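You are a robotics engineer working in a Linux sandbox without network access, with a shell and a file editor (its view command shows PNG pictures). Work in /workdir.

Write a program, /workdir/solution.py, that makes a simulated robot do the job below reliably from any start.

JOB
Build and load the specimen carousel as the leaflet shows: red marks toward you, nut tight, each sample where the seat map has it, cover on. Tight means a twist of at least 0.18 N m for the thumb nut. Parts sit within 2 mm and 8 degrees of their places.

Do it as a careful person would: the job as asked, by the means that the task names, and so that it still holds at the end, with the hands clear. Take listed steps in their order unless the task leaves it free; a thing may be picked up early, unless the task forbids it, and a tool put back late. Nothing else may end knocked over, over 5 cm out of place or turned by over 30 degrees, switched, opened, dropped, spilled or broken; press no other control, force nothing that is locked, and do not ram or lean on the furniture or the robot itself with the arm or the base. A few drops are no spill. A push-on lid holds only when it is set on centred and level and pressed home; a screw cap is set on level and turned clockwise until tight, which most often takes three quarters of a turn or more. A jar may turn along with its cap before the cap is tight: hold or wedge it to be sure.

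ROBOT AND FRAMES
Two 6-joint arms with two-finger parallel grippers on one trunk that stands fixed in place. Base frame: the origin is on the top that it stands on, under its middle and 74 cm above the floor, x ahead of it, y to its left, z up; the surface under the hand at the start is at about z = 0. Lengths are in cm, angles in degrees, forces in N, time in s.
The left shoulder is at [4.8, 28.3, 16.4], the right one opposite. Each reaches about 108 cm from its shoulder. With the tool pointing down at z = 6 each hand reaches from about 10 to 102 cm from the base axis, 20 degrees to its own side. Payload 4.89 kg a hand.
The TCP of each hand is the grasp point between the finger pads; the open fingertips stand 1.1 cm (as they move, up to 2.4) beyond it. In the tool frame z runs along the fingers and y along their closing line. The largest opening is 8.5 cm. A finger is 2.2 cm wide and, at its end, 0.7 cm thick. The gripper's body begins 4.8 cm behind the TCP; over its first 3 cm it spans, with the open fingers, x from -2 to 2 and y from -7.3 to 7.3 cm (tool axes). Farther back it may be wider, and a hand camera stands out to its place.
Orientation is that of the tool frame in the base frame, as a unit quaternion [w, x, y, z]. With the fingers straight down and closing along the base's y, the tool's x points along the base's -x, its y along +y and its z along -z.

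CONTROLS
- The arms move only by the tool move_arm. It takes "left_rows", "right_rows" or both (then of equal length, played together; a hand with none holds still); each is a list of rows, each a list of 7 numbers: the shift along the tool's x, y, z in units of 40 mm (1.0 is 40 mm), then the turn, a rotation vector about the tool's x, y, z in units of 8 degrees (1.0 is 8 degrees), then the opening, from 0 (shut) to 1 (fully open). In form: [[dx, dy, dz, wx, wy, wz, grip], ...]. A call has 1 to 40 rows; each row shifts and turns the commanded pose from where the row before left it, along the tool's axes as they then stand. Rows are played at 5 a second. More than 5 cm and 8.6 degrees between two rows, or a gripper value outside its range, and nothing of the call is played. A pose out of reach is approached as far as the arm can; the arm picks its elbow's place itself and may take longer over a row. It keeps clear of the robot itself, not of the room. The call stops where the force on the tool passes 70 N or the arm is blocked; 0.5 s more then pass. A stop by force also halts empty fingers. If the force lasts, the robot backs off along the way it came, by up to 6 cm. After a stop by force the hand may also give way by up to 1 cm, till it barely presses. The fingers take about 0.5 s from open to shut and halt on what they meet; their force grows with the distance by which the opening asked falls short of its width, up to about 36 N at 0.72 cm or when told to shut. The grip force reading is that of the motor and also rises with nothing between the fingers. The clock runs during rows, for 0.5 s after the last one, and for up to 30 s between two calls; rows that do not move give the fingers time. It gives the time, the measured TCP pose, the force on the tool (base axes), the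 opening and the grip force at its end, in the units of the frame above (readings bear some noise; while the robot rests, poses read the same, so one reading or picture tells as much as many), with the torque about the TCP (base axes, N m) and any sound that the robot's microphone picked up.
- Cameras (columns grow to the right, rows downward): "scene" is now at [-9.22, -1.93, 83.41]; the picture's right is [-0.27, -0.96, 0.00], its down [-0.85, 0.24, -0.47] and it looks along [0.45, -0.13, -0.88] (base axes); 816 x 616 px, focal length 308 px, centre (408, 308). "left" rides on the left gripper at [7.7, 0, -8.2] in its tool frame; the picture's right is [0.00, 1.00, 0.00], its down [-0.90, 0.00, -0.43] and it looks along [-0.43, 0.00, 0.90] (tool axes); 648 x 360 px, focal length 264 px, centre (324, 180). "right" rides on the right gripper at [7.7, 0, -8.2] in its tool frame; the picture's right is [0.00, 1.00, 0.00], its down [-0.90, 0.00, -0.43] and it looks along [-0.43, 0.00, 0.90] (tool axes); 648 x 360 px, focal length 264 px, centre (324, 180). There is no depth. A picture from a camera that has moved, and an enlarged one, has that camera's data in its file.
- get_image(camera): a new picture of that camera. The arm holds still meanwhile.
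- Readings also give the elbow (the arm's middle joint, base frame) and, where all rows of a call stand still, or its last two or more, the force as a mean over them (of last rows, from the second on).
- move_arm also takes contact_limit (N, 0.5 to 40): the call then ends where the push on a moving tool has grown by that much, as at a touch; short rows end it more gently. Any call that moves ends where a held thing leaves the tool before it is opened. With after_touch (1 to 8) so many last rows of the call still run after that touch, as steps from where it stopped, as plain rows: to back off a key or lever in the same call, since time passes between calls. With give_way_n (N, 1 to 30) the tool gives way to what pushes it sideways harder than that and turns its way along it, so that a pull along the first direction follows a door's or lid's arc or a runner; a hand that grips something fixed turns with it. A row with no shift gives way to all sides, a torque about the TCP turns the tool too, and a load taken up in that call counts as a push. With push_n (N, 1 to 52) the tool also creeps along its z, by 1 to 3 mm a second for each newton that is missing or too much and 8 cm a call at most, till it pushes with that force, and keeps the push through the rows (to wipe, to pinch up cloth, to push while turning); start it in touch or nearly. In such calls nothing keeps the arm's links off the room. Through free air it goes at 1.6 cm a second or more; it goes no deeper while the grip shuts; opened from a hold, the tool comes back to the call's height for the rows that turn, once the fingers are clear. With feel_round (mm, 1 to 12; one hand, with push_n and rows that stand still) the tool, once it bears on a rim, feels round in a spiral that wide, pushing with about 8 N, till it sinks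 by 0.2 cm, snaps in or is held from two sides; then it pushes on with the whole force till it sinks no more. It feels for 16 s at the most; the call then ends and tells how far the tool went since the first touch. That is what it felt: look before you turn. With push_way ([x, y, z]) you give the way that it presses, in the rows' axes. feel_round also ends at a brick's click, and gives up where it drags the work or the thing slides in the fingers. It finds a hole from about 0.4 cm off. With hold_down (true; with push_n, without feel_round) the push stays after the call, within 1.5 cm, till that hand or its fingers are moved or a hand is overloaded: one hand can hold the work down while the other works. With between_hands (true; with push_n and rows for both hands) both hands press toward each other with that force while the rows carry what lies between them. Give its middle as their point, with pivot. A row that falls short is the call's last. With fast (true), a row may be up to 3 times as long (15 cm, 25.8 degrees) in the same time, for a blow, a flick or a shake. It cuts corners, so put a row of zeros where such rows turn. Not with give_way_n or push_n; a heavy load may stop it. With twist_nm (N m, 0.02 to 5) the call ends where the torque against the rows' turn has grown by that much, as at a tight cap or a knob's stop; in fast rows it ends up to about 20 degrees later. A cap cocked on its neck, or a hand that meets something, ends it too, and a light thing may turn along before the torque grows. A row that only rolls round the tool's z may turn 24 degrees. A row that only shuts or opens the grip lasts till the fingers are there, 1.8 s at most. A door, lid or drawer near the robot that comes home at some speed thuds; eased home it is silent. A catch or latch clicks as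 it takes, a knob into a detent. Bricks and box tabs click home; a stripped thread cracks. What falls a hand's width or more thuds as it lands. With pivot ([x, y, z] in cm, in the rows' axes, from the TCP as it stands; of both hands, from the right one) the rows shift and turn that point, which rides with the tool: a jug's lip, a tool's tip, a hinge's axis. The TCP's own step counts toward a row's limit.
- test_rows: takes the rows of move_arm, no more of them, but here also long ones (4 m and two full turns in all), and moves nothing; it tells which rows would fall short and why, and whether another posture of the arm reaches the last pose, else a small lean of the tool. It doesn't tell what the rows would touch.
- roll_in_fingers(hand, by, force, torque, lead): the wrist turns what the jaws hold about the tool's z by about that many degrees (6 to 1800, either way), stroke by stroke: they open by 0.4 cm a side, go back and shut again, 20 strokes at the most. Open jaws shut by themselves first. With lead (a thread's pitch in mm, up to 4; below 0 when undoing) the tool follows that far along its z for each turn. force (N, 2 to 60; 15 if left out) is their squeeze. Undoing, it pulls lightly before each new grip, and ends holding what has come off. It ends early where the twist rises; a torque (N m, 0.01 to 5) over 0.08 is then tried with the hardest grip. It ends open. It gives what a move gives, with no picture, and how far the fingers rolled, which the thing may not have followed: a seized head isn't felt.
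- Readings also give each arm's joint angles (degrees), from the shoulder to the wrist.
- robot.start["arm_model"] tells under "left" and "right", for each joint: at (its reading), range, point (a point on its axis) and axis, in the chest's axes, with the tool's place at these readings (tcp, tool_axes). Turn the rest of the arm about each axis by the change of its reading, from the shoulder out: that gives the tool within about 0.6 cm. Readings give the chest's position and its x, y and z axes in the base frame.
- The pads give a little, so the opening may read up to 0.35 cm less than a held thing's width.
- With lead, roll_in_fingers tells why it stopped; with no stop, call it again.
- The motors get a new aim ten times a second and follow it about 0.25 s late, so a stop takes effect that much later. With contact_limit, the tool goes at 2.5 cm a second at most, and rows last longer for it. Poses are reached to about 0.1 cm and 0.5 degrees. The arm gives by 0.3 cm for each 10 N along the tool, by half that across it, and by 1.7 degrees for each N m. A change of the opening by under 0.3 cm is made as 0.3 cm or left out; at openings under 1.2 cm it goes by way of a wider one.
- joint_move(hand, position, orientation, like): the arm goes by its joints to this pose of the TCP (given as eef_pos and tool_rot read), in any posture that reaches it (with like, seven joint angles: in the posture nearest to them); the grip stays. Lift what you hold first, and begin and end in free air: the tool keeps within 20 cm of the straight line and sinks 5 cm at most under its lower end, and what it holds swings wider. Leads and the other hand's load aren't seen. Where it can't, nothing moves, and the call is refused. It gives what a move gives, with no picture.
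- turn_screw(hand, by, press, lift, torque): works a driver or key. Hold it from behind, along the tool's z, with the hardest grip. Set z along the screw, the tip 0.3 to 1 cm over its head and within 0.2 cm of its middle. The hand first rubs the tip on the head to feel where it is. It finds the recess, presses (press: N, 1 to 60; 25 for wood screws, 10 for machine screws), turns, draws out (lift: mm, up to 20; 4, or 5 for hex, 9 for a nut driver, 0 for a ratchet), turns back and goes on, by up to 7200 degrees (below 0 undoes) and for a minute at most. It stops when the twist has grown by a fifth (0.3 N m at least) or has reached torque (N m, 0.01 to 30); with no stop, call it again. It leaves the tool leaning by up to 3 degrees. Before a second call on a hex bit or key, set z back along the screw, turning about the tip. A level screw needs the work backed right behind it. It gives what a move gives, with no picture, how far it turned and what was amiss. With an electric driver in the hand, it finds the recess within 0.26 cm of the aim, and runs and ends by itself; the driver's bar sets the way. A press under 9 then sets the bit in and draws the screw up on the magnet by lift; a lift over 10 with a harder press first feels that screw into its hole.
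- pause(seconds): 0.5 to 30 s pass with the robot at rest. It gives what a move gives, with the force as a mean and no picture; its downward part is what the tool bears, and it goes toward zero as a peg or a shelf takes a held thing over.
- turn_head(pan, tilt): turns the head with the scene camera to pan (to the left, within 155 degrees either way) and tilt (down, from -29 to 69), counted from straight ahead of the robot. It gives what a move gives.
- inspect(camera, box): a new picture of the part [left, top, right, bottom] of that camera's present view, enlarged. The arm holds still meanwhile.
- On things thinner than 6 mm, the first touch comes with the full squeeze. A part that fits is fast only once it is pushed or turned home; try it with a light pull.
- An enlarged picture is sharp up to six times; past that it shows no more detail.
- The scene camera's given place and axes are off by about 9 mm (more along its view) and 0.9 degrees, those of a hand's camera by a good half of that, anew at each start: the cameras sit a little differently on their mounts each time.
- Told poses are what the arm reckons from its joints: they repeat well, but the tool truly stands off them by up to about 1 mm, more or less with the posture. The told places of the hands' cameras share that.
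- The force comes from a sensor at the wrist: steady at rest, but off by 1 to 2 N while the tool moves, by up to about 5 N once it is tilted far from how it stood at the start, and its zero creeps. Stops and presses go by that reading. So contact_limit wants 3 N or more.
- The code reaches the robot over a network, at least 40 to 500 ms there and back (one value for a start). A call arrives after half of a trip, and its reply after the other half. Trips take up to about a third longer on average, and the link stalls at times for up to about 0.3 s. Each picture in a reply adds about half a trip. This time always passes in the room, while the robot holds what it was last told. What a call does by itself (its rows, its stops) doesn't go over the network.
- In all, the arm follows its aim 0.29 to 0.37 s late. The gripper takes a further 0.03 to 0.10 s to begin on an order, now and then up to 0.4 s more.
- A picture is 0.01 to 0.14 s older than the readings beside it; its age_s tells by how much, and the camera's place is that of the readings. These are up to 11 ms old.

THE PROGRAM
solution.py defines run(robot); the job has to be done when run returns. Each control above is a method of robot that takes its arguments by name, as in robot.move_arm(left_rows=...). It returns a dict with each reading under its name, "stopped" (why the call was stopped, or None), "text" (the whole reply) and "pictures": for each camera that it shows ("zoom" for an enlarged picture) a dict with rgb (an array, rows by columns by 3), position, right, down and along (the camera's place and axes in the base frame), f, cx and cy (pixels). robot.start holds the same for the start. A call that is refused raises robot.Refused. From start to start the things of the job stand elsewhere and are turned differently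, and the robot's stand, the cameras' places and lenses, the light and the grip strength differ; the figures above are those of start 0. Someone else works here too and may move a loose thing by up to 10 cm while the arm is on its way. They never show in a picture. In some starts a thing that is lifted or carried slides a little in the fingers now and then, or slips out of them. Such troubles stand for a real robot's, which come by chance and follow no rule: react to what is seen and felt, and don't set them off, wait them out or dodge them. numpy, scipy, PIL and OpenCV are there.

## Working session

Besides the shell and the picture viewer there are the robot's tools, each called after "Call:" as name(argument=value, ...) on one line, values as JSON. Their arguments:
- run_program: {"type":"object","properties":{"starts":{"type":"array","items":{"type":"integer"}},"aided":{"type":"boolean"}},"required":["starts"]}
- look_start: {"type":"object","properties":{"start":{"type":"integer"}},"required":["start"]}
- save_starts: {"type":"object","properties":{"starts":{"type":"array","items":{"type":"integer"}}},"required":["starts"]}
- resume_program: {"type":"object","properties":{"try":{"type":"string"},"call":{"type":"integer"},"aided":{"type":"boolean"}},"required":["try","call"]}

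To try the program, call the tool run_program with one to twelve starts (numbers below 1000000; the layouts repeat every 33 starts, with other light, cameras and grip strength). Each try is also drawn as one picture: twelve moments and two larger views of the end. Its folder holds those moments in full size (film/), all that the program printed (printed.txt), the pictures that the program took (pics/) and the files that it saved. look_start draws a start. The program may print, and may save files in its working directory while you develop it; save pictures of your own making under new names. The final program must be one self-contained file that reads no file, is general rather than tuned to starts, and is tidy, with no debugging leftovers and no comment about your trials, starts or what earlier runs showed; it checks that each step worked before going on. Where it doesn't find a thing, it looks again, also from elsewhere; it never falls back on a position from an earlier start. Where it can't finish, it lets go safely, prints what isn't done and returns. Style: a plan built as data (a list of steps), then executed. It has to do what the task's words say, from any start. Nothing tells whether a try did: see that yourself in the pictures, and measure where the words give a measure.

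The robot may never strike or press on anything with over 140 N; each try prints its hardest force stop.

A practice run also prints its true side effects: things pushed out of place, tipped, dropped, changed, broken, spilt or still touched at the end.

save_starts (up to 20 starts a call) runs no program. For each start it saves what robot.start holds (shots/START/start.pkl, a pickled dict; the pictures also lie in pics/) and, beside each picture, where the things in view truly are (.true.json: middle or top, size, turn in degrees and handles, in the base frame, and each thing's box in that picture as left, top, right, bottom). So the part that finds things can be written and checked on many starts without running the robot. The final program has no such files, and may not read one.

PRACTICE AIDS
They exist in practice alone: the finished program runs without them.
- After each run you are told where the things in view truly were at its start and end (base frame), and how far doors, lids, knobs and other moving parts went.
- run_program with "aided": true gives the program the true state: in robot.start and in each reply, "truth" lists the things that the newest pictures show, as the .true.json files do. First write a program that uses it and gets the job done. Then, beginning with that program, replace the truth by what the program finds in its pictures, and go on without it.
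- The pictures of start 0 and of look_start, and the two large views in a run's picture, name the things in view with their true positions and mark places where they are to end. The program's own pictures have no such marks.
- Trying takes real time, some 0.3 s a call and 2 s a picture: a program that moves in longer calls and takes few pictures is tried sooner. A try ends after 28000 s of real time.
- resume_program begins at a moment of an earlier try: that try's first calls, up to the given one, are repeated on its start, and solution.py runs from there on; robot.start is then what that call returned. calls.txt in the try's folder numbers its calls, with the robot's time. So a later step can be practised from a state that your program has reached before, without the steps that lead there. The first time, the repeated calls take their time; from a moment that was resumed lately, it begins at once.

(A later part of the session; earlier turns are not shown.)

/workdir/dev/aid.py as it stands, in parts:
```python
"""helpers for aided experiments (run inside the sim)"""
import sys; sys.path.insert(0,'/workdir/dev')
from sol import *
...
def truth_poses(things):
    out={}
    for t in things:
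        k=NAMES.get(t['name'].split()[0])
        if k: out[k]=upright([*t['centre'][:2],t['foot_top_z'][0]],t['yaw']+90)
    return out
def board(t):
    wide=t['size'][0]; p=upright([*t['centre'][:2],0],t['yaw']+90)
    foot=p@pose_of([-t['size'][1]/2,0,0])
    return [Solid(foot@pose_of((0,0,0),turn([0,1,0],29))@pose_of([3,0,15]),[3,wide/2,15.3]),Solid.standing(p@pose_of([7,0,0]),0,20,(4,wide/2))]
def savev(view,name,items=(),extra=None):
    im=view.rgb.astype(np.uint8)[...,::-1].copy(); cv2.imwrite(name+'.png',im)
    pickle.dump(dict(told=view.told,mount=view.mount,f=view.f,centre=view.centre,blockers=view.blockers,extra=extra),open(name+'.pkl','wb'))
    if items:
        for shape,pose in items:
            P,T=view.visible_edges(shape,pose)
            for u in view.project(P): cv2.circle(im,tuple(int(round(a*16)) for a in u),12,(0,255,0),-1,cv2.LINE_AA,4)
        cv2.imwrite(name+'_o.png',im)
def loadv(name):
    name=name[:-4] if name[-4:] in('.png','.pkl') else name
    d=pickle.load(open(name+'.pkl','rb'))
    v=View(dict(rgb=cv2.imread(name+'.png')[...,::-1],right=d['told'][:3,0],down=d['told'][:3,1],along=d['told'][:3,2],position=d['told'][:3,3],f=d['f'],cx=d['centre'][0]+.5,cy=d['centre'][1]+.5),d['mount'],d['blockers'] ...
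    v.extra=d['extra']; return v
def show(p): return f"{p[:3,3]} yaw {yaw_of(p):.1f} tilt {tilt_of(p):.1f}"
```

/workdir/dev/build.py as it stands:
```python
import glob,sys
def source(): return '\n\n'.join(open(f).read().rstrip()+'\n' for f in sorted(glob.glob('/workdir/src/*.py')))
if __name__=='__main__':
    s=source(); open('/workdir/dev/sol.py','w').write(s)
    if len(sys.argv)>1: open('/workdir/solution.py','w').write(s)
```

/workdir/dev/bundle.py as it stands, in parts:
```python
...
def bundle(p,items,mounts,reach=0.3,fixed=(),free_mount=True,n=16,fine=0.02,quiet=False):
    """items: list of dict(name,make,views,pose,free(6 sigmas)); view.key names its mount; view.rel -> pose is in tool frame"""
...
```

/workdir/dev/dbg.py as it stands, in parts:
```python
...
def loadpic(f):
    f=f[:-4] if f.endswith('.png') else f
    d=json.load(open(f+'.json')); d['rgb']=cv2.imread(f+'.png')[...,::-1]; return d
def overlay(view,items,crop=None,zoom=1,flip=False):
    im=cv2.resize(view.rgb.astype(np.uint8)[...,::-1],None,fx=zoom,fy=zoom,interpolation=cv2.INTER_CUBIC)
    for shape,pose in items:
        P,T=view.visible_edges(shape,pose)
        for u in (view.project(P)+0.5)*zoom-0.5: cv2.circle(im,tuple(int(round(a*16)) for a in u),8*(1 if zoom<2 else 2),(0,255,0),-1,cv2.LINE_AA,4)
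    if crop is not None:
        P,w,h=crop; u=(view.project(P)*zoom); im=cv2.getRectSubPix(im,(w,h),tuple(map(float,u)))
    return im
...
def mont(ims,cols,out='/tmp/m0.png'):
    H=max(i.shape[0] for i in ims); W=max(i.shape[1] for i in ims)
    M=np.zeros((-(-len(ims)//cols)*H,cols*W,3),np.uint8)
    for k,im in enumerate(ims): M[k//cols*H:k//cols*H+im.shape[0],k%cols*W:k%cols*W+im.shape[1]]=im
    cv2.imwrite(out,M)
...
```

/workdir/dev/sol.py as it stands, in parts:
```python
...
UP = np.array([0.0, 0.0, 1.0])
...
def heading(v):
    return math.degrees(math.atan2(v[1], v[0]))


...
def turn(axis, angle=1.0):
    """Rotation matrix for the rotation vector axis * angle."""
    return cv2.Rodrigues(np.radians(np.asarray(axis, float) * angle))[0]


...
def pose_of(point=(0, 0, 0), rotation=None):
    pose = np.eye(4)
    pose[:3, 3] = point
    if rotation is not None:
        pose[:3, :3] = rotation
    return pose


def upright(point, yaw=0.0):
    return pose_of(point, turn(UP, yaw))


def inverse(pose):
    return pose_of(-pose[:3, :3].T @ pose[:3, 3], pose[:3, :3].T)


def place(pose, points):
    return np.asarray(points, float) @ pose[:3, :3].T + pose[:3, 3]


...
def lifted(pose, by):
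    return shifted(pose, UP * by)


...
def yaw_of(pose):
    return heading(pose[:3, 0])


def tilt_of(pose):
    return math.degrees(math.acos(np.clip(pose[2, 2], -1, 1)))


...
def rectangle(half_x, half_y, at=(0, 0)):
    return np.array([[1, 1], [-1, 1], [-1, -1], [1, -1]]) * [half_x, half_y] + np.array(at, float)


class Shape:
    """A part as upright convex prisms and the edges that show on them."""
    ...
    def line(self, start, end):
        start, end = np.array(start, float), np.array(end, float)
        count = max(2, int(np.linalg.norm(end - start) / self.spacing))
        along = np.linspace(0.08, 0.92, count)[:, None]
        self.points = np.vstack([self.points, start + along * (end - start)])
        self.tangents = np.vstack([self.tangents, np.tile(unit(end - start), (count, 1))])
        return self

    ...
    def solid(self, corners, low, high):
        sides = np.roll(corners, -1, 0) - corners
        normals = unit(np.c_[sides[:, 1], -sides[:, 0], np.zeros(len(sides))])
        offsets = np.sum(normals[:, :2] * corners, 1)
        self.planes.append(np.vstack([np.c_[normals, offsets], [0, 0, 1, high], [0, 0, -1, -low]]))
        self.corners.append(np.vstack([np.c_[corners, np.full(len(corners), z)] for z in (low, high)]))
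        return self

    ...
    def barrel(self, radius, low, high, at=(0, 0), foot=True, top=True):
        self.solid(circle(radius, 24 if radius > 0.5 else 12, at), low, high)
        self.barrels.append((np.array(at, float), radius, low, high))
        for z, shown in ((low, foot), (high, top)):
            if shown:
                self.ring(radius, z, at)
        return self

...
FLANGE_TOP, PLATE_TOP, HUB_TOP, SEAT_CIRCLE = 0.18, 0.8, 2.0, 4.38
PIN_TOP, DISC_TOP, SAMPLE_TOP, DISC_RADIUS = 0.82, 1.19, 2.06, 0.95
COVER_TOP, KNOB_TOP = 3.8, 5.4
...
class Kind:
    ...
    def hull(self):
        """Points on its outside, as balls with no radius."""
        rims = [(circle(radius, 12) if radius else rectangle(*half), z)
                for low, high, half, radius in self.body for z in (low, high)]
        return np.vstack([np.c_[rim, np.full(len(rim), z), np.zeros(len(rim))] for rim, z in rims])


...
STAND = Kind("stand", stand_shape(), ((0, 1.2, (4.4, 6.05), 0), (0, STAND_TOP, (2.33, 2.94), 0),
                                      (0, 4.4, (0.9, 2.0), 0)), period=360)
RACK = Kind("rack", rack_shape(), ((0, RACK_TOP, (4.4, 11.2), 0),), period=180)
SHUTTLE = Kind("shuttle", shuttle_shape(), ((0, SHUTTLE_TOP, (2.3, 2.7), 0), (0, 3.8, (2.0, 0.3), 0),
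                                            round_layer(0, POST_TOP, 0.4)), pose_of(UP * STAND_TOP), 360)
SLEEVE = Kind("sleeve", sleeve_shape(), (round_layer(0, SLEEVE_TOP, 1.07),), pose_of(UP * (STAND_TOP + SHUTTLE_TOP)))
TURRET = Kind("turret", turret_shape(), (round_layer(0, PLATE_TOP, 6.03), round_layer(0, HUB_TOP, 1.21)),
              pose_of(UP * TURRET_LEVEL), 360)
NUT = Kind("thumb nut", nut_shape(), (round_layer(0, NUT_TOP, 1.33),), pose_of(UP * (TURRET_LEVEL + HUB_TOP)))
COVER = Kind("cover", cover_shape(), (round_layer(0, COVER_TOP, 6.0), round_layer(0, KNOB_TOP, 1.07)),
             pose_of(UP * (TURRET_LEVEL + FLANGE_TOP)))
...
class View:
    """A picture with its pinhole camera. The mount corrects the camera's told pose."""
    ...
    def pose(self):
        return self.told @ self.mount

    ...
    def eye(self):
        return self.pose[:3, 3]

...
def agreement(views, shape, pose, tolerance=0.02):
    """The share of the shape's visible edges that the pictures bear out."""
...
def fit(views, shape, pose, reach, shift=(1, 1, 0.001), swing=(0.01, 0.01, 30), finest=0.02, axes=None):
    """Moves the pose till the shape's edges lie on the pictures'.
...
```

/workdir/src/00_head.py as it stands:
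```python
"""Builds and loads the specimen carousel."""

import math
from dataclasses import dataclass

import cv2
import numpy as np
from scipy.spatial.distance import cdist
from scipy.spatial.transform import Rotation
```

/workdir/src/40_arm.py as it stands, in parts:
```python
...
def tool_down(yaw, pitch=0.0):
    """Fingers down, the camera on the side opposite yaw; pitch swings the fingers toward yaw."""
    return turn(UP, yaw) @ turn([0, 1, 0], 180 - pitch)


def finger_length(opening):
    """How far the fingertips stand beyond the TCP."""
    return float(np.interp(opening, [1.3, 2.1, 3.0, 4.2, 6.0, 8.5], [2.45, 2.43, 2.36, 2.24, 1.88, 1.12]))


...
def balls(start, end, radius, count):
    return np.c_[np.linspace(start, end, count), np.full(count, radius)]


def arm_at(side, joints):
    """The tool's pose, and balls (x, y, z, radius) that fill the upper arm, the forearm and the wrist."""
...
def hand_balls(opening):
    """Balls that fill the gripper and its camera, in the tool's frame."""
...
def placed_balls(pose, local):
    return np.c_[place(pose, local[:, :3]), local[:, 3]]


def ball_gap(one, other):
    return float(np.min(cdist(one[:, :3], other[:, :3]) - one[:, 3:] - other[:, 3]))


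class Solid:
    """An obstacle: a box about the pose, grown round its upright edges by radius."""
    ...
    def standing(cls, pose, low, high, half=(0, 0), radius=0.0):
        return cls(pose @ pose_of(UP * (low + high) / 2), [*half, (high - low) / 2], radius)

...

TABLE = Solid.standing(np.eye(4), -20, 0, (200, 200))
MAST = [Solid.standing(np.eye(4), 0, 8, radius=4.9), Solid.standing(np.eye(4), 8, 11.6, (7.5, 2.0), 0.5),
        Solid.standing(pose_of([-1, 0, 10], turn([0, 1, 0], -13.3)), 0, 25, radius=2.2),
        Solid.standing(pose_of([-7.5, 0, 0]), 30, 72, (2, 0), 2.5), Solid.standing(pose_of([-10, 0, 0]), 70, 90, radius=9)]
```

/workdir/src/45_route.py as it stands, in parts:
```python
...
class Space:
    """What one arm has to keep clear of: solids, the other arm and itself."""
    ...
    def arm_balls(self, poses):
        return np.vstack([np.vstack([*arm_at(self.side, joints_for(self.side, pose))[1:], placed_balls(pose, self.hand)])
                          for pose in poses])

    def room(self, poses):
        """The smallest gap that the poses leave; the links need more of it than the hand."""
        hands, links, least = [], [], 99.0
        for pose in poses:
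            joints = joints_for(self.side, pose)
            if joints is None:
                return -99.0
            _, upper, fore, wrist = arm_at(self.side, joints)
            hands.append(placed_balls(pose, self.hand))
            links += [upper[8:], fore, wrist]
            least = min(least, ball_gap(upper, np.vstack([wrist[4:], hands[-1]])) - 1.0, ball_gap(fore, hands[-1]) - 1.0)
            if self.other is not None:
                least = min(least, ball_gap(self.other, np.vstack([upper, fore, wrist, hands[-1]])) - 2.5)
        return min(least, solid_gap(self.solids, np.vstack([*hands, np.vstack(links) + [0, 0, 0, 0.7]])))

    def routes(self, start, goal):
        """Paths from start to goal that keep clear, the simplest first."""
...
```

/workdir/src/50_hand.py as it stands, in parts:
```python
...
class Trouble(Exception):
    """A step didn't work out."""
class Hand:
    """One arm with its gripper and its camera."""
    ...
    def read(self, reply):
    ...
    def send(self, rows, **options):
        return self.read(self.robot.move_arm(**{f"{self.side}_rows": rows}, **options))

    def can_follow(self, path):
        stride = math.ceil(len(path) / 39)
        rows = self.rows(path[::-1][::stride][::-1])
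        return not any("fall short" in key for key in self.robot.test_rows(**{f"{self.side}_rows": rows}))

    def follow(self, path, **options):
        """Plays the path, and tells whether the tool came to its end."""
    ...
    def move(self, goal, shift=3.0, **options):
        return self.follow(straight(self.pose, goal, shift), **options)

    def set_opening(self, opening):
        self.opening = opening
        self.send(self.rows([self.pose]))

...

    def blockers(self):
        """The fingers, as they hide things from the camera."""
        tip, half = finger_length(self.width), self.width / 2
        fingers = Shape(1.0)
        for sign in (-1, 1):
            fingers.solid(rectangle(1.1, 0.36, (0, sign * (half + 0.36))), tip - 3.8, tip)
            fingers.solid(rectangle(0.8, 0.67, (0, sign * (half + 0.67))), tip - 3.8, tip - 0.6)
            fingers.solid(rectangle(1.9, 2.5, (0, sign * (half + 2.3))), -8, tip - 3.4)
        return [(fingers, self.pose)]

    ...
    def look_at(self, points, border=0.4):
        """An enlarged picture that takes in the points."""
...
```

View /tmp/m0.png

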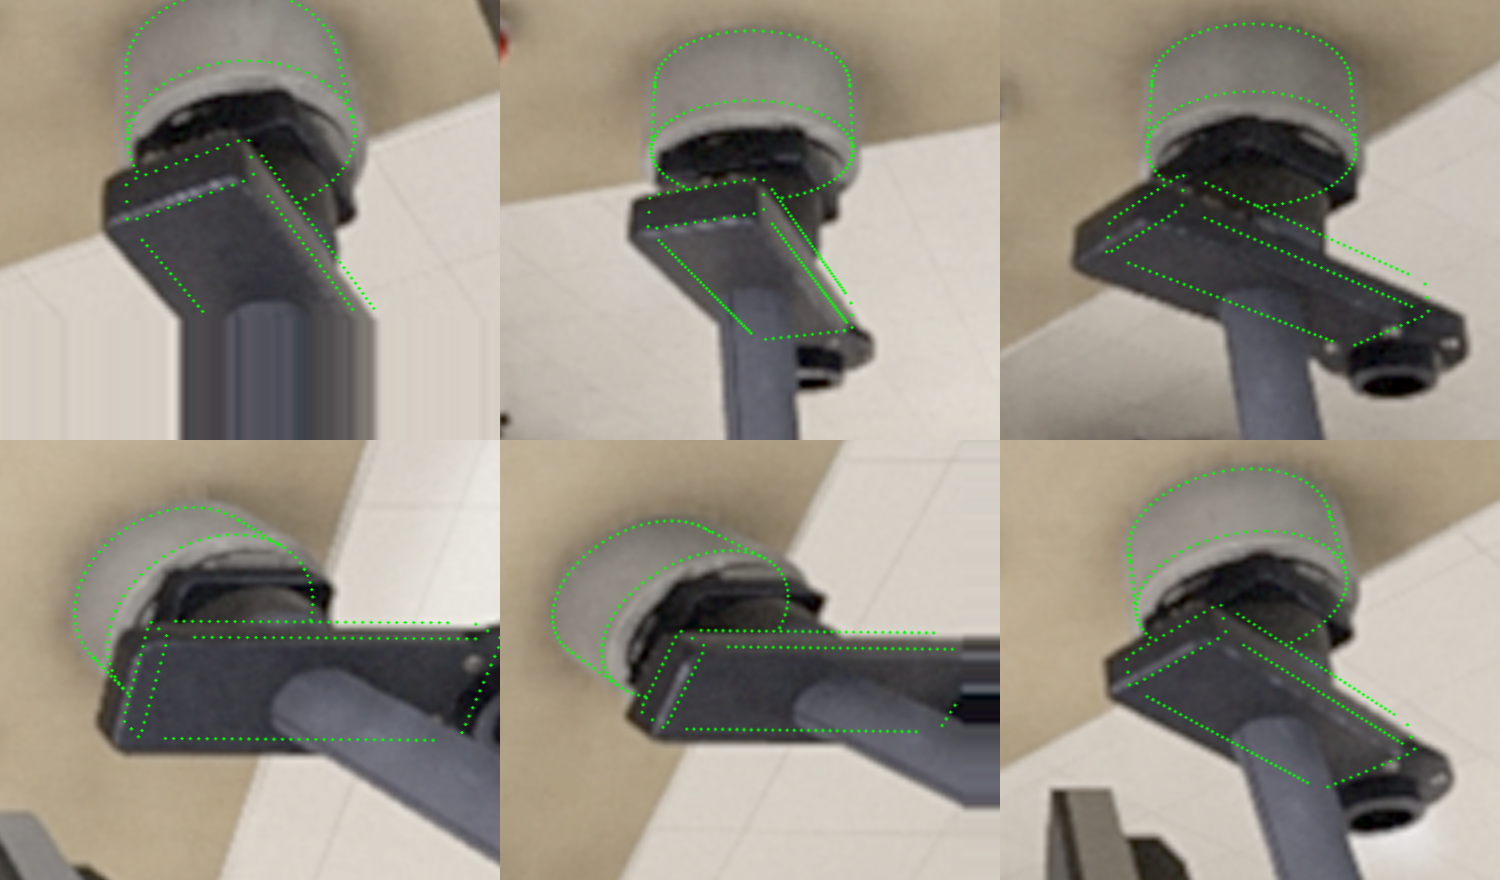

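```bash
cd /workdir; cat > dev/t6.py <<'E'
from bundle import *
from aid import loadv
mounts=pickle.load(open('dev/dims.pkl','rb'))[1]
V=[View(loadpic('runs/009_start0/'+n),mounts['right']) for n in 'bcdef']+[loadv('runs/013_start0/b')]
for v in V: v.key='right'; v.rgb=255*(v.rgb/255)**.6
def mk(p):
    s=Shape(.4).barrel(p['r'],0,p['h'])
    for z in (p['z0'],p['z1']):
        s.line([p['x'],-p['w'],z],[p['x'],p['w'],z])
        for sg in(-1,1): s.line([p['x'],sg*p['w'],z],[-6,sg*p['w'],z])
    return s.solid(rectangle((p['x']+8)/2,p['w'],((p['x']-8)/2,0)),p['z0'],p['z1'])
p=dict(r=4.7,h=4.1,x=7.01,w=2.8,z0=9.2,z1=11)
g=dict(name='m',make=mk,views=V,pose=np.eye(4),free=[1e-7]*6)
for i in range(4): p=bundle(p,[g],mounts,.7,free_mount=False,fine=.1,n=10)
mont([overlay(v,[(mk(p),np.eye(4))],([0,0,7],400,330),3) for v in V],3)
E
python3 dev/t6.py | grep r=
```

```text
r=4.981 h=4.318 x=7.328 w=2.800 z0=9.110 z1=10.953
r=4.983 h=4.320 x=7.328 w=2.800 z0=9.110 z1=10.949
r=4.983 h=4.320 x=7.328 w=2.800 z0=9.110 z1=10.949
r=4.983 h=4.321 x=7.329 w=2.800 z0=9.111 z1=10.950
```

View /tmp/m0.png

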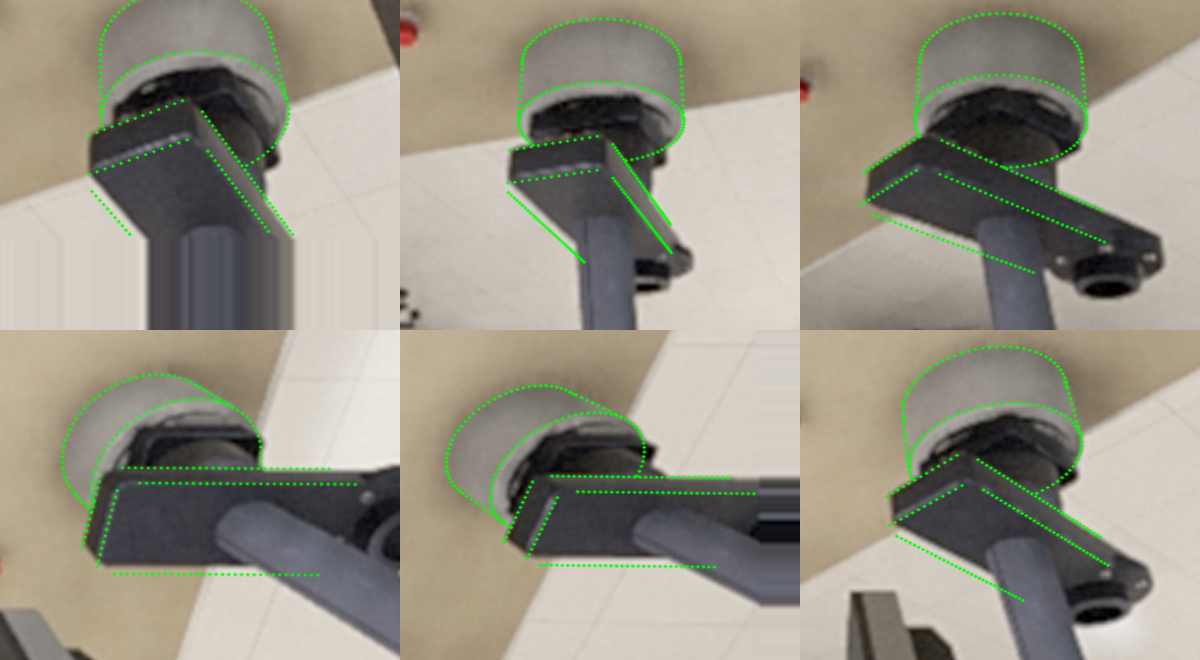

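```bash
cd /workdir
python3 - <<'E'
s=open('/workdir/src/40_arm.py').read()
i=s.index('TABLE = ')
s=s[:i]+'''TABLE = Solid.standing(np.eye(4), -20, 0, (200, 200))
MAST = [Solid.standing(np.eye(4), 0, 4.4, radius=5.0), Solid.standing(np.eye(4), 0, 9, radius=4.2),
        Solid.standing(pose_of([-2, 0, 0]), 9, 11, (8.8, 2.0), 0.5),
        Solid.standing(pose_of([-1, 0, 10], turn([0, 1, 0], -13.3)), 0, 25, radius=2.7),
        Solid.standing(pose_of([-7.5, 0, 0]), 30, 72, (2, 0), 2.8),
        Solid.standing(pose_of([-10, 0, 0]), 70, 90, radius=9)]
BOUNDS = [Solid.standing(pose_of(middle), -20, 200, half)
          for middle, half in (((0, 130, 0), (200, 50)), ((0, -130, 0), (200, 50)), ((-90, 0, 0), (50, 200)))]
'''
open('/workdir/src/40_arm.py','w').write(s)
s=open('/workdir/src/45_route.py').read()
s=s.replace("least = min(least, ball_gap(upper, np.vstack([wrist[4:], hands[-1]])) - 1.0, ball_gap(fore, hands[-1]) - 1.0)","least = min(least, ball_gap(upper, np.vstack([wrist[4:], hands[-1]])) - 2.2, ball_gap(fore, hands[-1]) - 2.2)")
s=s.replace("np.vstack([upper, fore, wrist, hands[-1]])) - 2.5)","np.vstack([upper, fore, wrist, hands[-1]])) - 3.0)")
open('/workdir/src/45_route.py','w').write(s)
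E
cat > src/55_cell.py <<'E'
# ---------------------------------------------------------------- both arms among the things

PARKS = [np.array([pan, lift, elbow, lift + elbow, 90, roll], float) for lift, elbow in ((-20, 100), (-5, 35))
         for pan in (15, -10, -35, -70, -105, -135, -160) for roll in (0, 90)]


class Cell:
    """The two hands, and what is known of the table."""

    def __init__(self, robot):
        self.hands = [Hand(robot, "right"), Hand(robot, "left")]
        self.fixed = [TABLE, *MAST, *BOUNDS]
        self.where = {}

    def other(self, hand):
        return self.hands[hand is self.hands[0]]

    def solids(self, without=()):
        return self.fixed + [solid for kind, pose in self.where.items() if kind not in without
                             for solid in kind.solids(pose)]

    def space(self, hand, opening, without=(), load=None, parked=False):
        """With parked, only the other arm's foot counts, since the rest of it can make way."""
        other = self.other(hand).balls()
        return Space(hand.side, opening, self.solids(without), other[:4] if parked else other, load)

    def parks(self, hand, poses, opening):
        """Postures of the other arm that leave room for the hand at these poses, the nearest first."""
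        other, needed = self.other(hand), self.space(hand, opening).arm_balls(poses)
        found = []
        for joints in PARKS:
            pose, *links = arm_at(other.side, joints)
            room = ball_gap(np.vstack([*links, placed_balls(pose, hand_balls(other.width))]), needed)
            if room > 3.5:
                effort = np.abs(joints - other.joints) @ [1, 1, 1, 0, 0, 0.3]
                found.append((effort + 40 * max(0.0, 7 - room), pose))
        return [pose for _, pose in sorted(found, key=lambda entry: entry[0])]

    def drive(self, hand, goal):
        """Takes the first clear route that the arm can follow; False if there is none."""
        space = self.space(hand, max(hand.opening, hand.width), load=hand.load())
        for path in islice(space.routes(hand.pose, goal), 6):
            if not path or hand.can_follow(path):
                if not hand.follow(path):
                    raise Trouble(f"the {hand.side} arm was stopped on its way")
                return True
        return False

    def make_way(self, hand, poses):
        other = self.other(hand)
        if ball_gap(other.balls(), self.space(hand, hand.opening).arm_balls(poses)) < 6:
            any(self.drive(other, pose) for pose in self.parks(hand, poses, hand.opening)[:5])

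    def travel(self, hand, goal, ahead=()):
        """Brings the tool to the goal, with the other arm clear of the way and of the poses ahead."""
        space = self.space(hand, max(hand.opening, hand.width), load=hand.load(), parked=True)
        path = next(space.routes(hand.pose, goal), None)
        if path is not None:
            self.make_way(hand, [hand.pose, *path, *ahead])
        if path is None or not self.drive(hand, goal):
            raise Trouble(f"no clear way for the {hand.side} arm")
E
cat > src/60_grips.py <<'E'
# ---------------------------------------------------------------- choosing a grip

# For each part: the level that the fingertips stay above, and its widths by the hand's turn.
HOLDS = {SHUTTLE: (0.1, {0: 5.4, 180: 5.4, 90: 4.6, 270: 4.6}),
         **{kind: (floor, dict.fromkeys(range(0, 360, 15), width)) for kind, floor, width in (
             (SLEEVE, 0.0, 2.14), (TURRET, PLATE_TOP, 2.42), (NUT, 0.0, 2.6), (COVER, COVER_TOP, 2.14))}}
DISC_LEVEL = (PIN_TOP + DISC_TOP) / 2
SPARE_TO_PICK, SPARE_TO_LET_GO = 1.2, 0.6


@dataclass(eq=False)
class Grip:
    tool: np.ndarray    # the tool's pose in the part's frame
    width: float


def grip_at(point, rotation, width, deeper=0.0, aside=0.0):
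    tips = np.asarray(point, float) + rotation @ [aside, 0, deeper]
    return Grip(pose_of(tips - finger_length(width) * rotation[:, 2], rotation), width)


def grips(kind, pose, pitch):
    """The grips that lean by pitch from the part's axis, about the fingers' closing line."""
    if kind.is_sample:
        uphill = heading(pose[2, :2])
        return [grip_at(UP * DISC_LEVEL, tool_down(uphill + yaw, pitch), 2 * DISC_RADIUS, 0.13,
                        float(np.clip(pitch / 30, -0.5, 0.5))) for yaw in range(0, 360, 15)]
    floor, widths = HOLDS[kind]
    level = floor + 0.22 + math.sin(math.radians(abs(pitch)))
    return [grip_at(UP * level, tool_down(yaw, pitch), width) for yaw, width in widths.items()]


def backed(pose, by):
    return pose @ pose_of([0, 0, -by])


def lean_of(tool):
    return 180 - tilt_of(tool)
E
sed -i 's/^from dataclasses import dataclass/from dataclasses import dataclass\nfrom itertools import islice/' src/00_head.py
python3 - <<'E'
s=open('/workdir/src/50_hand.py').read()
s=s.replace('''    def blockers(self):''','''    def load(self):
        return None if self.held is None else placed_balls(self.hold, self.held.hull())

    def blockers(self):''')
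open('/workdir/src/50_hand.py','w').write(s)
E
cat > solution.py <<'E'
import sys; sys.path.insert(0,'/workdir/dev')
from aid import *
def setup(robot):
    C=Cell(robot); mounts=pickle.load(open('/workdir/dev/dims.pkl','rb'))[1]
    NOM=pose_of([7.7,0,-8.185],Rotation.from_matrix(np.array([[0,1,0],[-.9027,0,-.4302],[-.4302,0,.9027]]).T).as_matrix())
    for h in C.hands: h.mount=mounts[h.side]; h.camera=NOM
    C.where=truth_poses(robot.start['truth']); C.where[STAND]=upright([25.45,-4.5,0]); C.where[RACK]=upright([26.5,17,0])
    C.fixed+=board(dict(centre=[57.4,-14.5],size=[42,19.2],yaw=-90))+board(dict(centre=[57.4,24.4],size=[24,16.4],yaw=-93))
    return C
def meas(h,name,kind,guess,reach=.4):
    v=h.look_at(place(guess,kind.hull()[:,:3]),.5)
    sw=(0.01,0.01,30 if kind.period else .01)
    p=fit([v],kind.shape,guess,reach,swing=sw); q=fit([v],kind.shape,p,.06,shift=(1,1,.3),swing=sw); r=fit([v],kind.shape,p,.06,shift=(1,1,.3),swing=(5,5,sw[2]))
    savev(v,name,[(kind.shape,q)],dict(tool=h.pose,pose=p))
    print('  ',name,show(q),'dz %.2f'%(q[2,3]-p[2,3]),'ag %.2f'%agreement([v],kind.shape,q),'intool',(inverse(h.pose)@q)[:3,3],'tilt %.1f'%tilt_of(r))
    return q
def st(h,n): print('  ',n,h.pose[:3,3],'F',h.force,'w',h.width,(h.stopped or '')[:15])
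def do(robot,C,h,kind,yaw,tip,width,target,entry,off,pyaw=None,offsets=(),feel=None):
    W=C.where; g=pose_of(UP*(tip+finger_length(width)),tool_down(yaw)); n=kind.name.split()[0]
    h.opening=width+1.2
    C.travel(h,lifted(W[kind]@g,max(3,kind.height-tip+1)),[W[kind]@g])
    p=meas(h,n+'_pick',kind,W[kind]); del W[kind]
    h.move(p@g); h.set_opening(0); st(h,'shut'); h.held=kind; h.hold=inverse(h.pose)@p
    h.move(lifted(h.pose,2))
    seat=kind.seat if pyaw is None else kind.seat@upright([0,0,0],pyaw-yaw)
    above=lifted(W[STAND]@seat@inverse(h.hold),entry+1.2)
    C.travel(h,above@pose_of([-off,0,0]),[above])
    h.hold=inverse(h.pose)@meas(h,n+'_hold',kind,h.pose@h.hold,.2)
    tp=meas(h,n+'_target',target,W[target],.3)
    seat=tp@inverse(target.seat if target.seat is not None else np.eye(4))@seat
    goal=seat@inverse(h.hold)
    if off: h.move(lifted(goal,entry+1.2))
    for o in [*offsets,*([feel] if feel else [(0,0)])]:
        G=goal@pose_of([*o,0])
        h.move(lifted(G,entry+.6)); h.move(lifted(G,entry+.25)); m0=(inverse(goal)@h.pose)[:3,3]
        h.move(lifted(G,-.3),shift=.3,contact_limit=10); print('   try',o,m0[:2],'->',(inverse(goal)@h.pose)[:3,3],h.force,(h.stopped or '')[:15])
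        if o in offsets: h.move(lifted(h.pose,entry+.6-(h.pose[2,3]-goal[2,3])))
    if feel:
        r=h.send([[0,0,0,0,0,0,0]]*2,push_n=15,feel_round=4); print(r['text'][:330].replace('\n','|'),r['text'][-250:]); print('   felt',(inverse(goal)@h.pose)[:3,3],h.force)
    meas(h,n+'_in',kind,h.pose@h.hold,.2)
    W[kind]=seat
def release(C,h,kind,width):
    h.set_opening(width+.7); h.held=None; h.move(lifted(h.pose,3)); C.where[kind]=meas(h,kind.name.split()[0]+'_done',kind,C.where[kind],.2)
def run(robot):
    C=setup(robot); R,L=C.hands; W=C.where
    X=lambda a:[(a,0),(-a,0),(0,a),(0,-a)]
    do(robot,C,R,SHUTTLE,0,.3,5.4,STAND,.9,5,offsets=X(.1)+X(.2),feel=(.25,.1)); release(C,R,SHUTTLE,5.4)
    do(robot,C,R,SLEEVE,-yaw_of(W[SLEEVE]),.25,2.14,SHUTTLE,4.1,0,0,offsets=X(.15),feel=(.25,.1)); release(C,R,SLEEVE,2.14)
    do(robot,C,L,TURRET,-120,1.0,2.42,SHUTTLE,2.9,7,offsets=X(.1)+X(.2)); release(C,L,TURRET,2.42)
    do(robot,C,R,NUT,-yaw_of(W[NUT]),.25,2.66,TURRET,.9,0,0)
    for i in range(3):
        r=R.read(robot.roll_in_fingers(hand='right',by=720,force=20,torque=.25,lead=1.25)); st(R,'roll'); print({k:v for k,v in r.items() if not k.startswith(('left','right_j','chest','text'))})
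        meas(R,'nut%d'%i,NUT,upright([*W[NUT][:2,3],R.pose[2,3]-2.6]),.4)
        if r['stopped']: break
E
python3 dev/build.py
```

```text
(no output)
```

Call:
run_program(starts=[0], aided=true)

```text
start 0: the program crashed; ended at 121 s after 95 calls; force stops 2, the hardest at 70 N; side effects: none; picture: runs/014_start0/film.png
truly, at the start (base frame, cm): stage shuttle middle [30.9, -24.0, 2.8], turned 84.0 degrees; height sleeve middle [23.5, -14.8, 0.6], turned -154.0 degrees; stub turret middle [27.2, -39.8, 1.0], turned -11.0 degrees; beam current cup middle [18.6, 30.8, 1.0], turned 172.0 degrees; garnet sample middle [9.1, 8.6, 1.0], turned 59.0 degrees; alumina sample middle [16.6, -4.1, 1.0], turned 29.0 degrees; malachite sample middle [9.1, 24.8, 1.0], turned 47.0 degrees; sulphur sample middle [15.6, 18.6, 1.0], turned 151.0 degrees; graphite sample middle [44.1, -13.4, 1.0], turned -17.0 degrees; rhodonite sample middle [42.5, -8.8, 1.0], turned -91.0 degrees; azurite sample middle [33.9, -5.8, 1.0], turned -110.0 degrees; carnelian sample middle [37.0, 29.2, 1.0], turned -49.0 degrees; fluorite sample middle [40.9, 0.0, 1.0], turned 97.0 degrees; dust cover middle [39.6, 15.2, 2.7], turned -87.0 degrees; thumb nut middle [41.1, -18.0, 0.6], turned 47.0 degrees; seat map middle [57.4, 24.4, 12.8], turned -93.0 degrees
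truly, at the end (base frame, cm): stage shuttle middle [25.5, -4.5, 6.3], turned -90.0 degrees; height sleeve middle [29.4, -19.5, 0.6], turned -151.0 degrees; stub turret middle [27.5, -40.1, 1.0], turned -7.0 degrees; alumina sample middle [16.6, -4.1, 1.0], turned 29.0 degrees; graphite sample middle [44.1, -13.4, 1.0], turned -17.0 degrees; rhodonite sample middle [42.5, -8.8, 1.0], turned -91.0 degrees; azurite sample middle [33.9, -5.8, 1.0], turned -110.0 degrees; carnelian sample middle [37.0, 29.2, 1.0], turned -49.0 degrees; fluorite sample middle [40.9, 0.0, 1.0], turned 97.0 degrees; dust cover middle [39.6, 15.2, 2.7], turned -87.0 degrees; thumb nut middle [41.1, -18.0, 0.6], turned 47.0 degrees; leaflet middle [57.4, -14.5, 13.3], turned -90.0 degrees
get [25.44  -4.511  3.573] yaw -0.3 tilt 0.0 dz 0.00 ag 0.90 intool [ 0.061 -0.039  9.307] tilt 0.0
   try (0.15, 0) [ 0.107 -0.025] -> [ 0.075 -0.015 -3.832] [-0.3 -0.2  2.2] stopped in row 
   try (-0.15, 0) [-0.173 -0.024] -> [-0.175  0.006 -3.844] [-0.4  0.1  0.3] stopped in row 
   try (0, 0.15) [-0.002  0.145] -> [-0.014  0.145 -3.863] [-0.2  0.1  0. ] stopped in row 
   try (0, -0.15) [ 0.076 -0.135] -> [ 0.074 -0.125 -3.842] [-0.3  0.4  0.3] stopped in row 
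   try (0.25, 0.1) [0.228 0.114] -> [ 0.236  0.094 -3.822] [-0.3  0.2  0.5] stopped in row 
time_s: 104.7|left_eef_pos: [50.43, 24.56, 33.97]|left_tool_rot: [0.0, 0.001, 1.0, -0.001]|left_wrist_force: [-0.5, 0.1, -0.4]|left_mean force: [-0.31, 0.38, -0.17]|left_ft_torque: [-0.02, -0.08, 0.0]|left_width: 8.53|left_finger_force: 0.1|left_joint angles: [5.1, -4.6, 0.0, 95.5, 90.9, 89.9, 5.0]|left_elbow: [2.48, 41.61, 58.7 0.0], [0.0, 0.0, 1.0]]
head pan, tilt: [-15.9, 61.9]
stops so far: 2, the hardest at 70 N
stopped in row 2 (right hand): the force on the tool passed its limit at 70 N (the readings are from after the stop); the commanded pose is now the measured one
   felt [ 0.485  0.062 -3.841] [-0.1  0.4  0.9]
   sleeve_in [24.987 -4.46   8.816] yaw -64.5 tilt 0.5 dz 0.00 ag 0.00 intool [-0.022 -0.005  2.614] tilt 0.5
   sleeve_done [25.462 -4.501  5.008] yaw -64.3 tilt 0.0 dz 0.03 ag 0.11 intool [-0.503  0.019  9.433] tilt 1.7
   turret_pick [ 27.213 -39.868  -0.009] yaw 79.6 tilt 0.0 dz -0.01 ag 0.47 intool [-0.026 -0.051  6.279] tilt 0.3
   shut [ 27.22 -39.88   3.46] F [-0.4 -0.1 -0.5] w 2.44 
Traceback (most recent call last):
  File "solution.py", line 49, in run
    do(robot,C,L,TURRET,-120,1.0,2.42,SHUTTLE,2.9,7,offsets=X(.1)+X(.2)); release(C,L,TURRET,2.42)
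    ~~^^^^^^^^^^^^^^^^^^^^^^^^^^^^^^^^^^^^^^^^^^^^^^^^^^^^^^^^^^^^^^^^^^
  File "solution.py", line 27, in do
    C.travel(h,above@pose_of([-off,0,0]),[above])
    ~~~~~~~~^^^^^^^^^^^^^^^^^^^^^^^^^^^^^^^^^^^^^
  File "/workdir/dev/sol.py", line 852, in travel
    if path is None or not self.drive(hand, goal):
                           ~~~~~~~~~~^^^^^^^^^^^^
  File "/workdir/dev/sol.py", line 837, in drive
    raise Trouble(f"the {hand.side} arm was stopped on its way")
sol.Trouble: the left arm was stopped on its way
```

```bash
cd /workdir; cut -c1-600 runs/014_start0/printed.txt | head -70
```

```text
   shuttle_pick [ 31.01  -23.931   0.058] yaw 174.3 tilt 0.0 dz 0.06 ag 0.76 intool [ 0.081 -0.067  8.452] tilt 0.1
   shut [ 30.97 -23.96   2.36] F [-1.6  0.2  2.7] w 5.4 
   shuttle_hold [30.538 -4.406  5.555] yaw 0.3 tilt 0.3 dz -0.01 ag 0.89 intool [ 0.027 -0.015  2.315] tilt 0.4
   shuttle_target [25.445 -4.463  0.028] yaw 0.4 tilt 0.0 dz 0.03 ag 0.67 intool [ 5.131 -0.105  7.831] tilt 0.3
   try (0.1, 0) [0.052 0.022] -> [-0.011 -0.043 -0.017] [ 1.2 -0.4 -2.7] stopped in row 
   try (-0.1, 0) [-0.128  0.011] -> [-0.061 -0.053 -0.007] [ 0.1 -0.3 -1.7] stopped in row 
   try (0, 0.1) [0.012 0.152] -> [-0.041 -0.013 -0.027] [ 0.1 -0.1 -2.2] stopped in row 
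   try (0, -0.1) [-0.027 -0.129] -> [-0.001 -0.033 -0.017] [0.6 0.1 3. ] 
   try (0.2, 0) [ 0.182 -0.048] -> [ 0.044 -0.04  -0.778] [ 3.7  0.3 -4.2] stopped in row 
   try (-0.2, 0) [-0.247 -0.02 ] -> [-0.206 -0.04  -0.866] [ 0.3 -0.7 -3. ] stopped in row 
   try (0, 0.2) [-0.048  0.151] -> [-0.087  0.12  -0.856] [-0.2 -2.2 -0.8] stopped in row 
   try (0, -0.2) [-0.017 -0.198] -> [-0.031 -0.063 -0.037] [-1.4  1.7  4.5] 
   try (0.25, 0.1) [0.252 0.152] -> [ 0.203  0.171 -0.978] [ 0.4  0.3 -2. ] stopped in row 
time_s: 65.9|left_eef_pos: [50.43, 24.56, 33.97]|left_tool_rot: [0.0, 0.001, 1.0, -0.001]|left_wrist_force: [-0.4, 0.9, -0.4]|left_mean force: [-0.17, 0.06, -0.33]|left_ft_torque: [-0.11, -0.07, 0.01]|left_width: 8.53|left_finger_force: 0.0|left_joint angles: [5.1, -4.6, 0.0, 95.5, 90.9, 89.9, 5.0]|left_elbow: [2.48, 41.61, 58.7 t position: [0.01, 0.0, 16.38]
chest axes: [[1.0, 0.0, 0.0], [0.0, 1.0, 0.0], [0.0, 0.0, 1.0]]
head pan, tilt: [-15.9, 61.9]
stopped in row 2 (right hand): it sank and bears again, or is held from two sides; the commanded pose is now the measured one
   felt [-0.011 -0.023  0.053] [ 0.4  0.5 -2.1]
   shuttle_in [25.458 -4.509  3.525] yaw -0.5 tilt 0.4 dz 0.05 ag 0.80 intool [ 0.03  -0.024  2.265] tilt 0.1
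   shuttle_done [25.434 -4.519  3.572] yaw -0.3 tilt 0.0 dz 0.04 ag 0.89 intool [0.078 0.001 5.257] tilt 0.2
   sleeve_pick [ 23.511 -14.905   0.036] yaw -64.0 tilt 0.0 dz 0.04 ag 0.03 intool [-0.019 -0.082  5.635] tilt 1.0
   shut [ 23.5  -14.9    2.65] F [ 0.2 -0.3  0.2] w 0.0 
   sleeve_hold [25.536 -4.489 10.266] yaw -64.0 tilt 0.2 dz 0.00 ag 0.00 intool [-0.022 -0.005  2.614] tilt 0.2
   sleeve_target [25.44  -4.511  3.573] yaw -0.3 tilt 0.0 dz 0.00 ag 0.90 intool [ 0.061 -0.039  9.307] tilt 0.0
   try (0.15, 0) [ 0.107 -0.025] -> [ 0.075 -0.015 -3.832] [-0.3 -0.2  2.2] stopped in row 
   try (-0.15, 0) [-0.173 -0.024] -> [-0.175  0.006 -3.844] [-0.4  0.1  0.3] stopped in row 
   try (0, 0.15) [-0.002  0.145] -> [-0.014  0.145 -3.863] [-0.2  0.1  0. ] stopped in row 
   try (0, -0.15) [ 0.076 -0.135] -> [ 0.074 -0.125 -3.842] [-0.3  0.4  0.3] stopped in row 
   try (0.25, 0.1) [0.228 0.114] -> [ 0.236  0.094 -3.822] [-0.3  0.2  0.5] stopped in row 
time_s: 104.7|left_eef_pos: [50.43, 24.56, 33.97]|left_tool_rot: [0.0, 0.001, 1.0, -0.001]|left_wrist_force: [-0.5, 0.1, -0.4]|left_mean force: [-0.31, 0.38, -0.17]|left_ft_torque: [-0.02, -0.08, 0.0]|left_width: 8.53|left_finger_force: 0.1|left_joint angles: [5.1, -4.6, 0.0, 95.5, 90.9, 89.9, 5.0]|left_elbow: [2.48, 41.61, 58.7 0.0], [0.0, 0.0, 1.0]]
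head pan, tilt: [-15.9, 61.9]
stops so far: 2, the hardest at 70 N
stopped in row 2 (right hand): the force on the tool passed its limit at 70 N (the readings are from after the stop); the commanded pose is now the measured one
   felt [ 0.485  0.062 -3.841] [-0.1  0.4  0.9]
   sleeve_in [24.987 -4.46   8.816] yaw -64.5 tilt 0.5 dz 0.00 ag 0.00 intool [-0.022 -0.005  2.614] tilt 0.5
   sleeve_done [25.462 -4.501  5.008] yaw -64.3 tilt 0.0 dz 0.03 ag 0.11 intool [-0.503  0.019  9.433] tilt 1.7
   turret_pick [ 27.213 -39.868  -0.009] yaw 79.6 tilt 0.0 dz -0.01 ag 0.47 intool [-0.026 -0.051  6.279] tilt 0.3
   shut [ 27.22 -39.88   3.46] F [-0.4 -0.1 -0.5] w 2.44 
Traceback (most recent call last):
  File "solution.py", line 49, in run
    do(robot,C,L,TURRET,-120,1.0,2.42,SHUTTLE,2.9,7,offsets=X(.1)+X(.2)); release(C,L,TURRET,2.42)
    ~~^^^^^^^^^^^^^^^^^^^^^^^^^^^^^^^^^^^^^^^^^^^^^^^^^^^^^^^^^^^^^^^^^^
  File "solution.py", line 27, in do
    C.travel(h,above@pose_of([-off,0,0]),[above])
    ~~~~~~~~^^^^^^^^^^^^^^^^^^^^^^^^^^^^^^^^^^^^^
  File "/workdir/dev/sol.py", line 852, in travel
    if path is None or not self.drive(hand, goal):
                           ~~~~~~~~~~^^^^^^^^^^^^
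  File "/workdir/dev/sol.py", line 837, in drive
    raise Trouble(f"the {hand.side} arm was stopped on its way")
sol.Trouble: the left arm was stopped on its way
```

View /workdir/runs/014_start0/film.png

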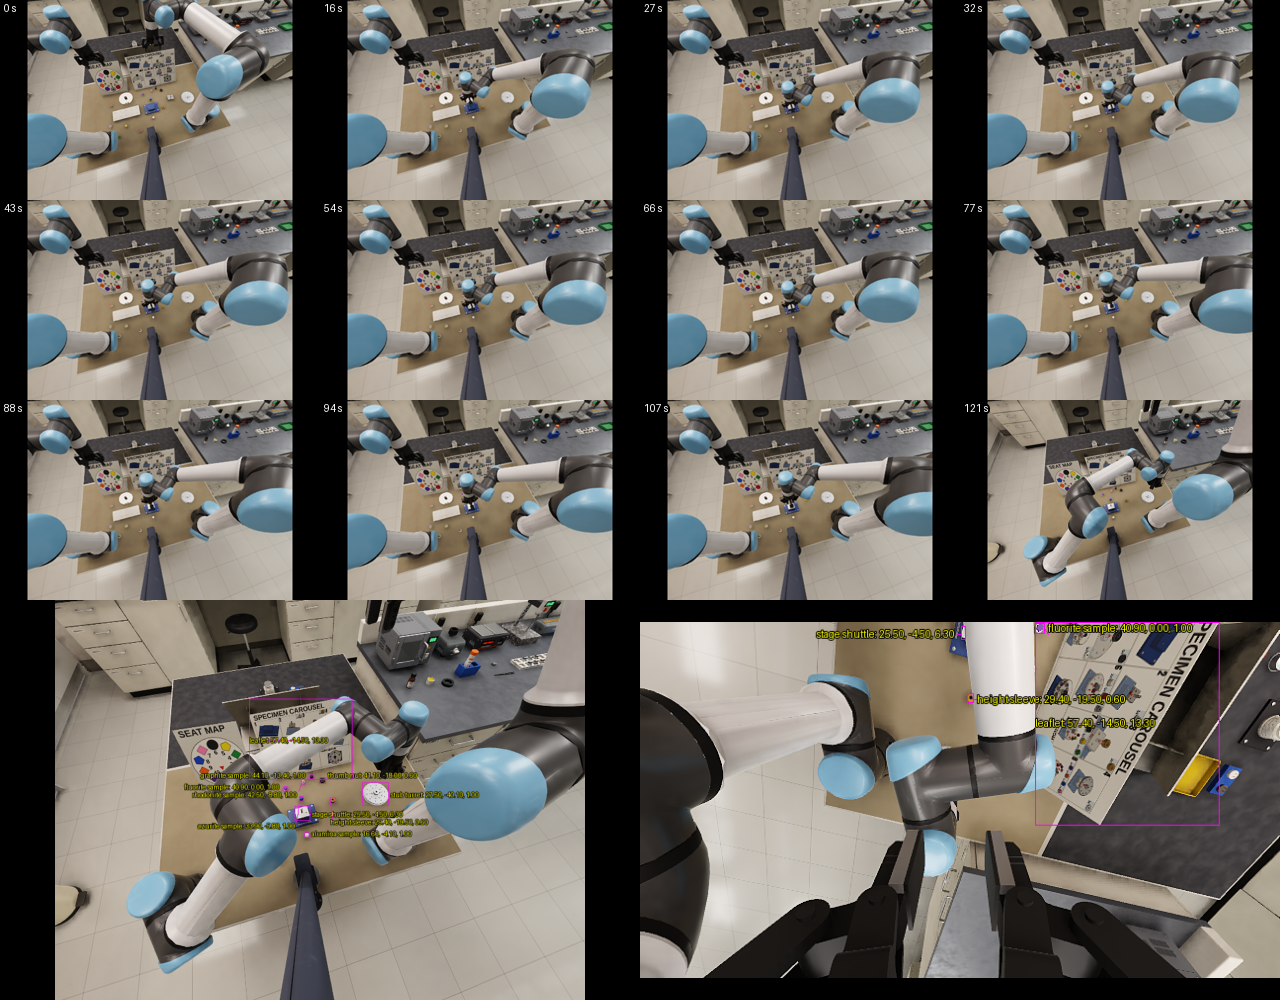

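```bash
cd /workdir; tail -22 runs/014_start0/calls.txt; ls runs/014_start0/film
```

```text
74 93.3 s move_arm
75 94.3 s move_arm
76 96.0 s move_arm
77 97.0 s move_arm
78 98.1 s move_arm
79 99.2 s move_arm
80 100.8 s move_arm
81 104.7 s move_arm
82 104.8 s inspect
83 105.9 s move_arm
84 107.0 s move_arm
85 107.0 s inspect
86 107.3 s test_rows
87 111.2 s move_arm
88 111.2 s test_rows
89 115.9 s move_arm
90 116.0 s inspect
91 117.2 s move_arm
92 118.3 s move_arm
93 119.4 s move_arm
94 119.7 s test_rows
95 121.2 s move_arm
00_0s.png
01_16s.png
02_27s.png
03_32s.png
04_43s.png
05_54s.png
06_66s.png
07_77s.png
08_88s.png
09_94s.png
10_107s.png
11_121s.png
```

```bash
cd /workdir; cp solution.py dev/exp1.py; cat > solution.py <<'E'
def run(robot):
    print(robot.start['text'][-420:]); print(robot.start['left_eef_pos'],robot.start['left_width'],robot.start['left_finger_force'], robot.start.keys())
E
```

```text
(no output)
```

Call:
resume_program(try="014_start0", call=95)

```text
start 0: the program ran to its end; ended at 121 s after 0 calls; force stops 2, the hardest at 70 N; side effects: none; picture: runs/015_start0/film.png
truly, at the start (base frame, cm): stage shuttle middle [30.9, -24.0, 2.8], turned 84.0 degrees; height sleeve middle [23.5, -14.8, 0.6], turned -154.0 degrees; stub turret middle [27.2, -39.8, 1.0], turned -11.0 degrees; beam current cup middle [18.6, 30.8, 1.0], turned 172.0 degrees; garnet sample middle [9.1, 8.6, 1.0], turned 59.0 degrees; alumina sample middle [16.6, -4.1, 1.0], turned 29.0 degrees; malachite sample middle [9.1, 24.8, 1.0], turned 47.0 degrees; sulphur sample middle [15.6, 18.6, 1.0], turned 151.0 degrees; graphite sample middle [44.1, -13.4, 1.0], turned -17.0 degrees; rhodonite sample middle [42.5, -8.8, 1.0], turned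 -91.0 degrees; azurite sample middle [33.9, -5.8, 1.0], turned -110.0 degrees; carnelian sample middle [37.0, 29.2, 1.0], turned -49.0 degrees; fluorite sample middle [40.9, 0.0, 1.0], turned 97.0 degrees; dust cover middle [39.6, 15.2, 2.7], turned -87.0 degrees; thumb nut middle [41.1, -18.0, 0.6], turned 47.0 degrees; seat map middle [57.4, 24.4, 12.8], turned -93.0 degrees
truly, at the end (base frame, cm): stage shuttle middle [25.5, -4.5, 6.3], turned -90.0 degrees; height sleeve middle [29.4, -19.5, 0.6], turned -151.0 degrees; stub turret middle [27.5, -40.1, 1.0], turned -7.0 degrees; alumina sample middle [16.6, -4.1, 1.0], turned 29.0 degrees; graphite sample middle [44.1, -13.4, 1.0], turned -17.0 degrees; rhodonite sample middle [42.5, -8.8, 1.0], turned -91.0 degrees; azurite sample middle [33.9, -5.8, 1.0], turned -110.0 degrees; carnelian sample middle [37.0, 29.2, 1.0], turned -49.0 degrees; fluorite sample middle [40.9, 0.0, 1.0], turned 97.0 degrees; dust cover middle [39.6, 15.2, 2.7], turned -87.0 degrees; thumb nut middle [41.1, -18.0, 0.6], turned 47.0 degrees; leaflet middle [57.4, -14.5, 13.3], turned -90.0 degrees
[14.8, -5.3, 0.0, 35.3, 30.0, 89.9, 89.7]
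right_elbow: [2.0, -42.31, 58.72]
left joints allow a turn about the tool's z of: [190.0, -150.0]
chest position: [0.01, 0.0, 16.38]
chest axes: [[1.0, 0.0, 0.0], [0.0, 1.0, 0.0], [0.0, 0.0, 1.0]]
head pan, tilt: [-15.9, 61.9]
heard: thud
stops so far: 2, the hardest at 70 N
stopped in row 6 (left hand): the held thing left the tool; the commanded pose is now the measured one
[27.44, -38.95, 17.3] 0.0 29.0 dict_keys(['stopped', 'text', 'time_s', 'left_eef_pos', 'left_tool_rot', 'left_wrist_force', 'left_ft_torque', 'left_width', 'left_finger_force', 'left_joint angles', 'left_elbow', 'right_eef_pos', 'right_tool_rot', 'right_wrist_force', 'right_ft_torque', 'right_width', 'right_finger_force', 'right_joint angles', 'right_elbow', "left joints allow a turn about the tool's z of", 'chest position', 'chest axes', 'head pan, tilt', 'heard', 'stops so far', 'stopped in row 6 (left hand)', 'pictures', 'arm_model'])
```

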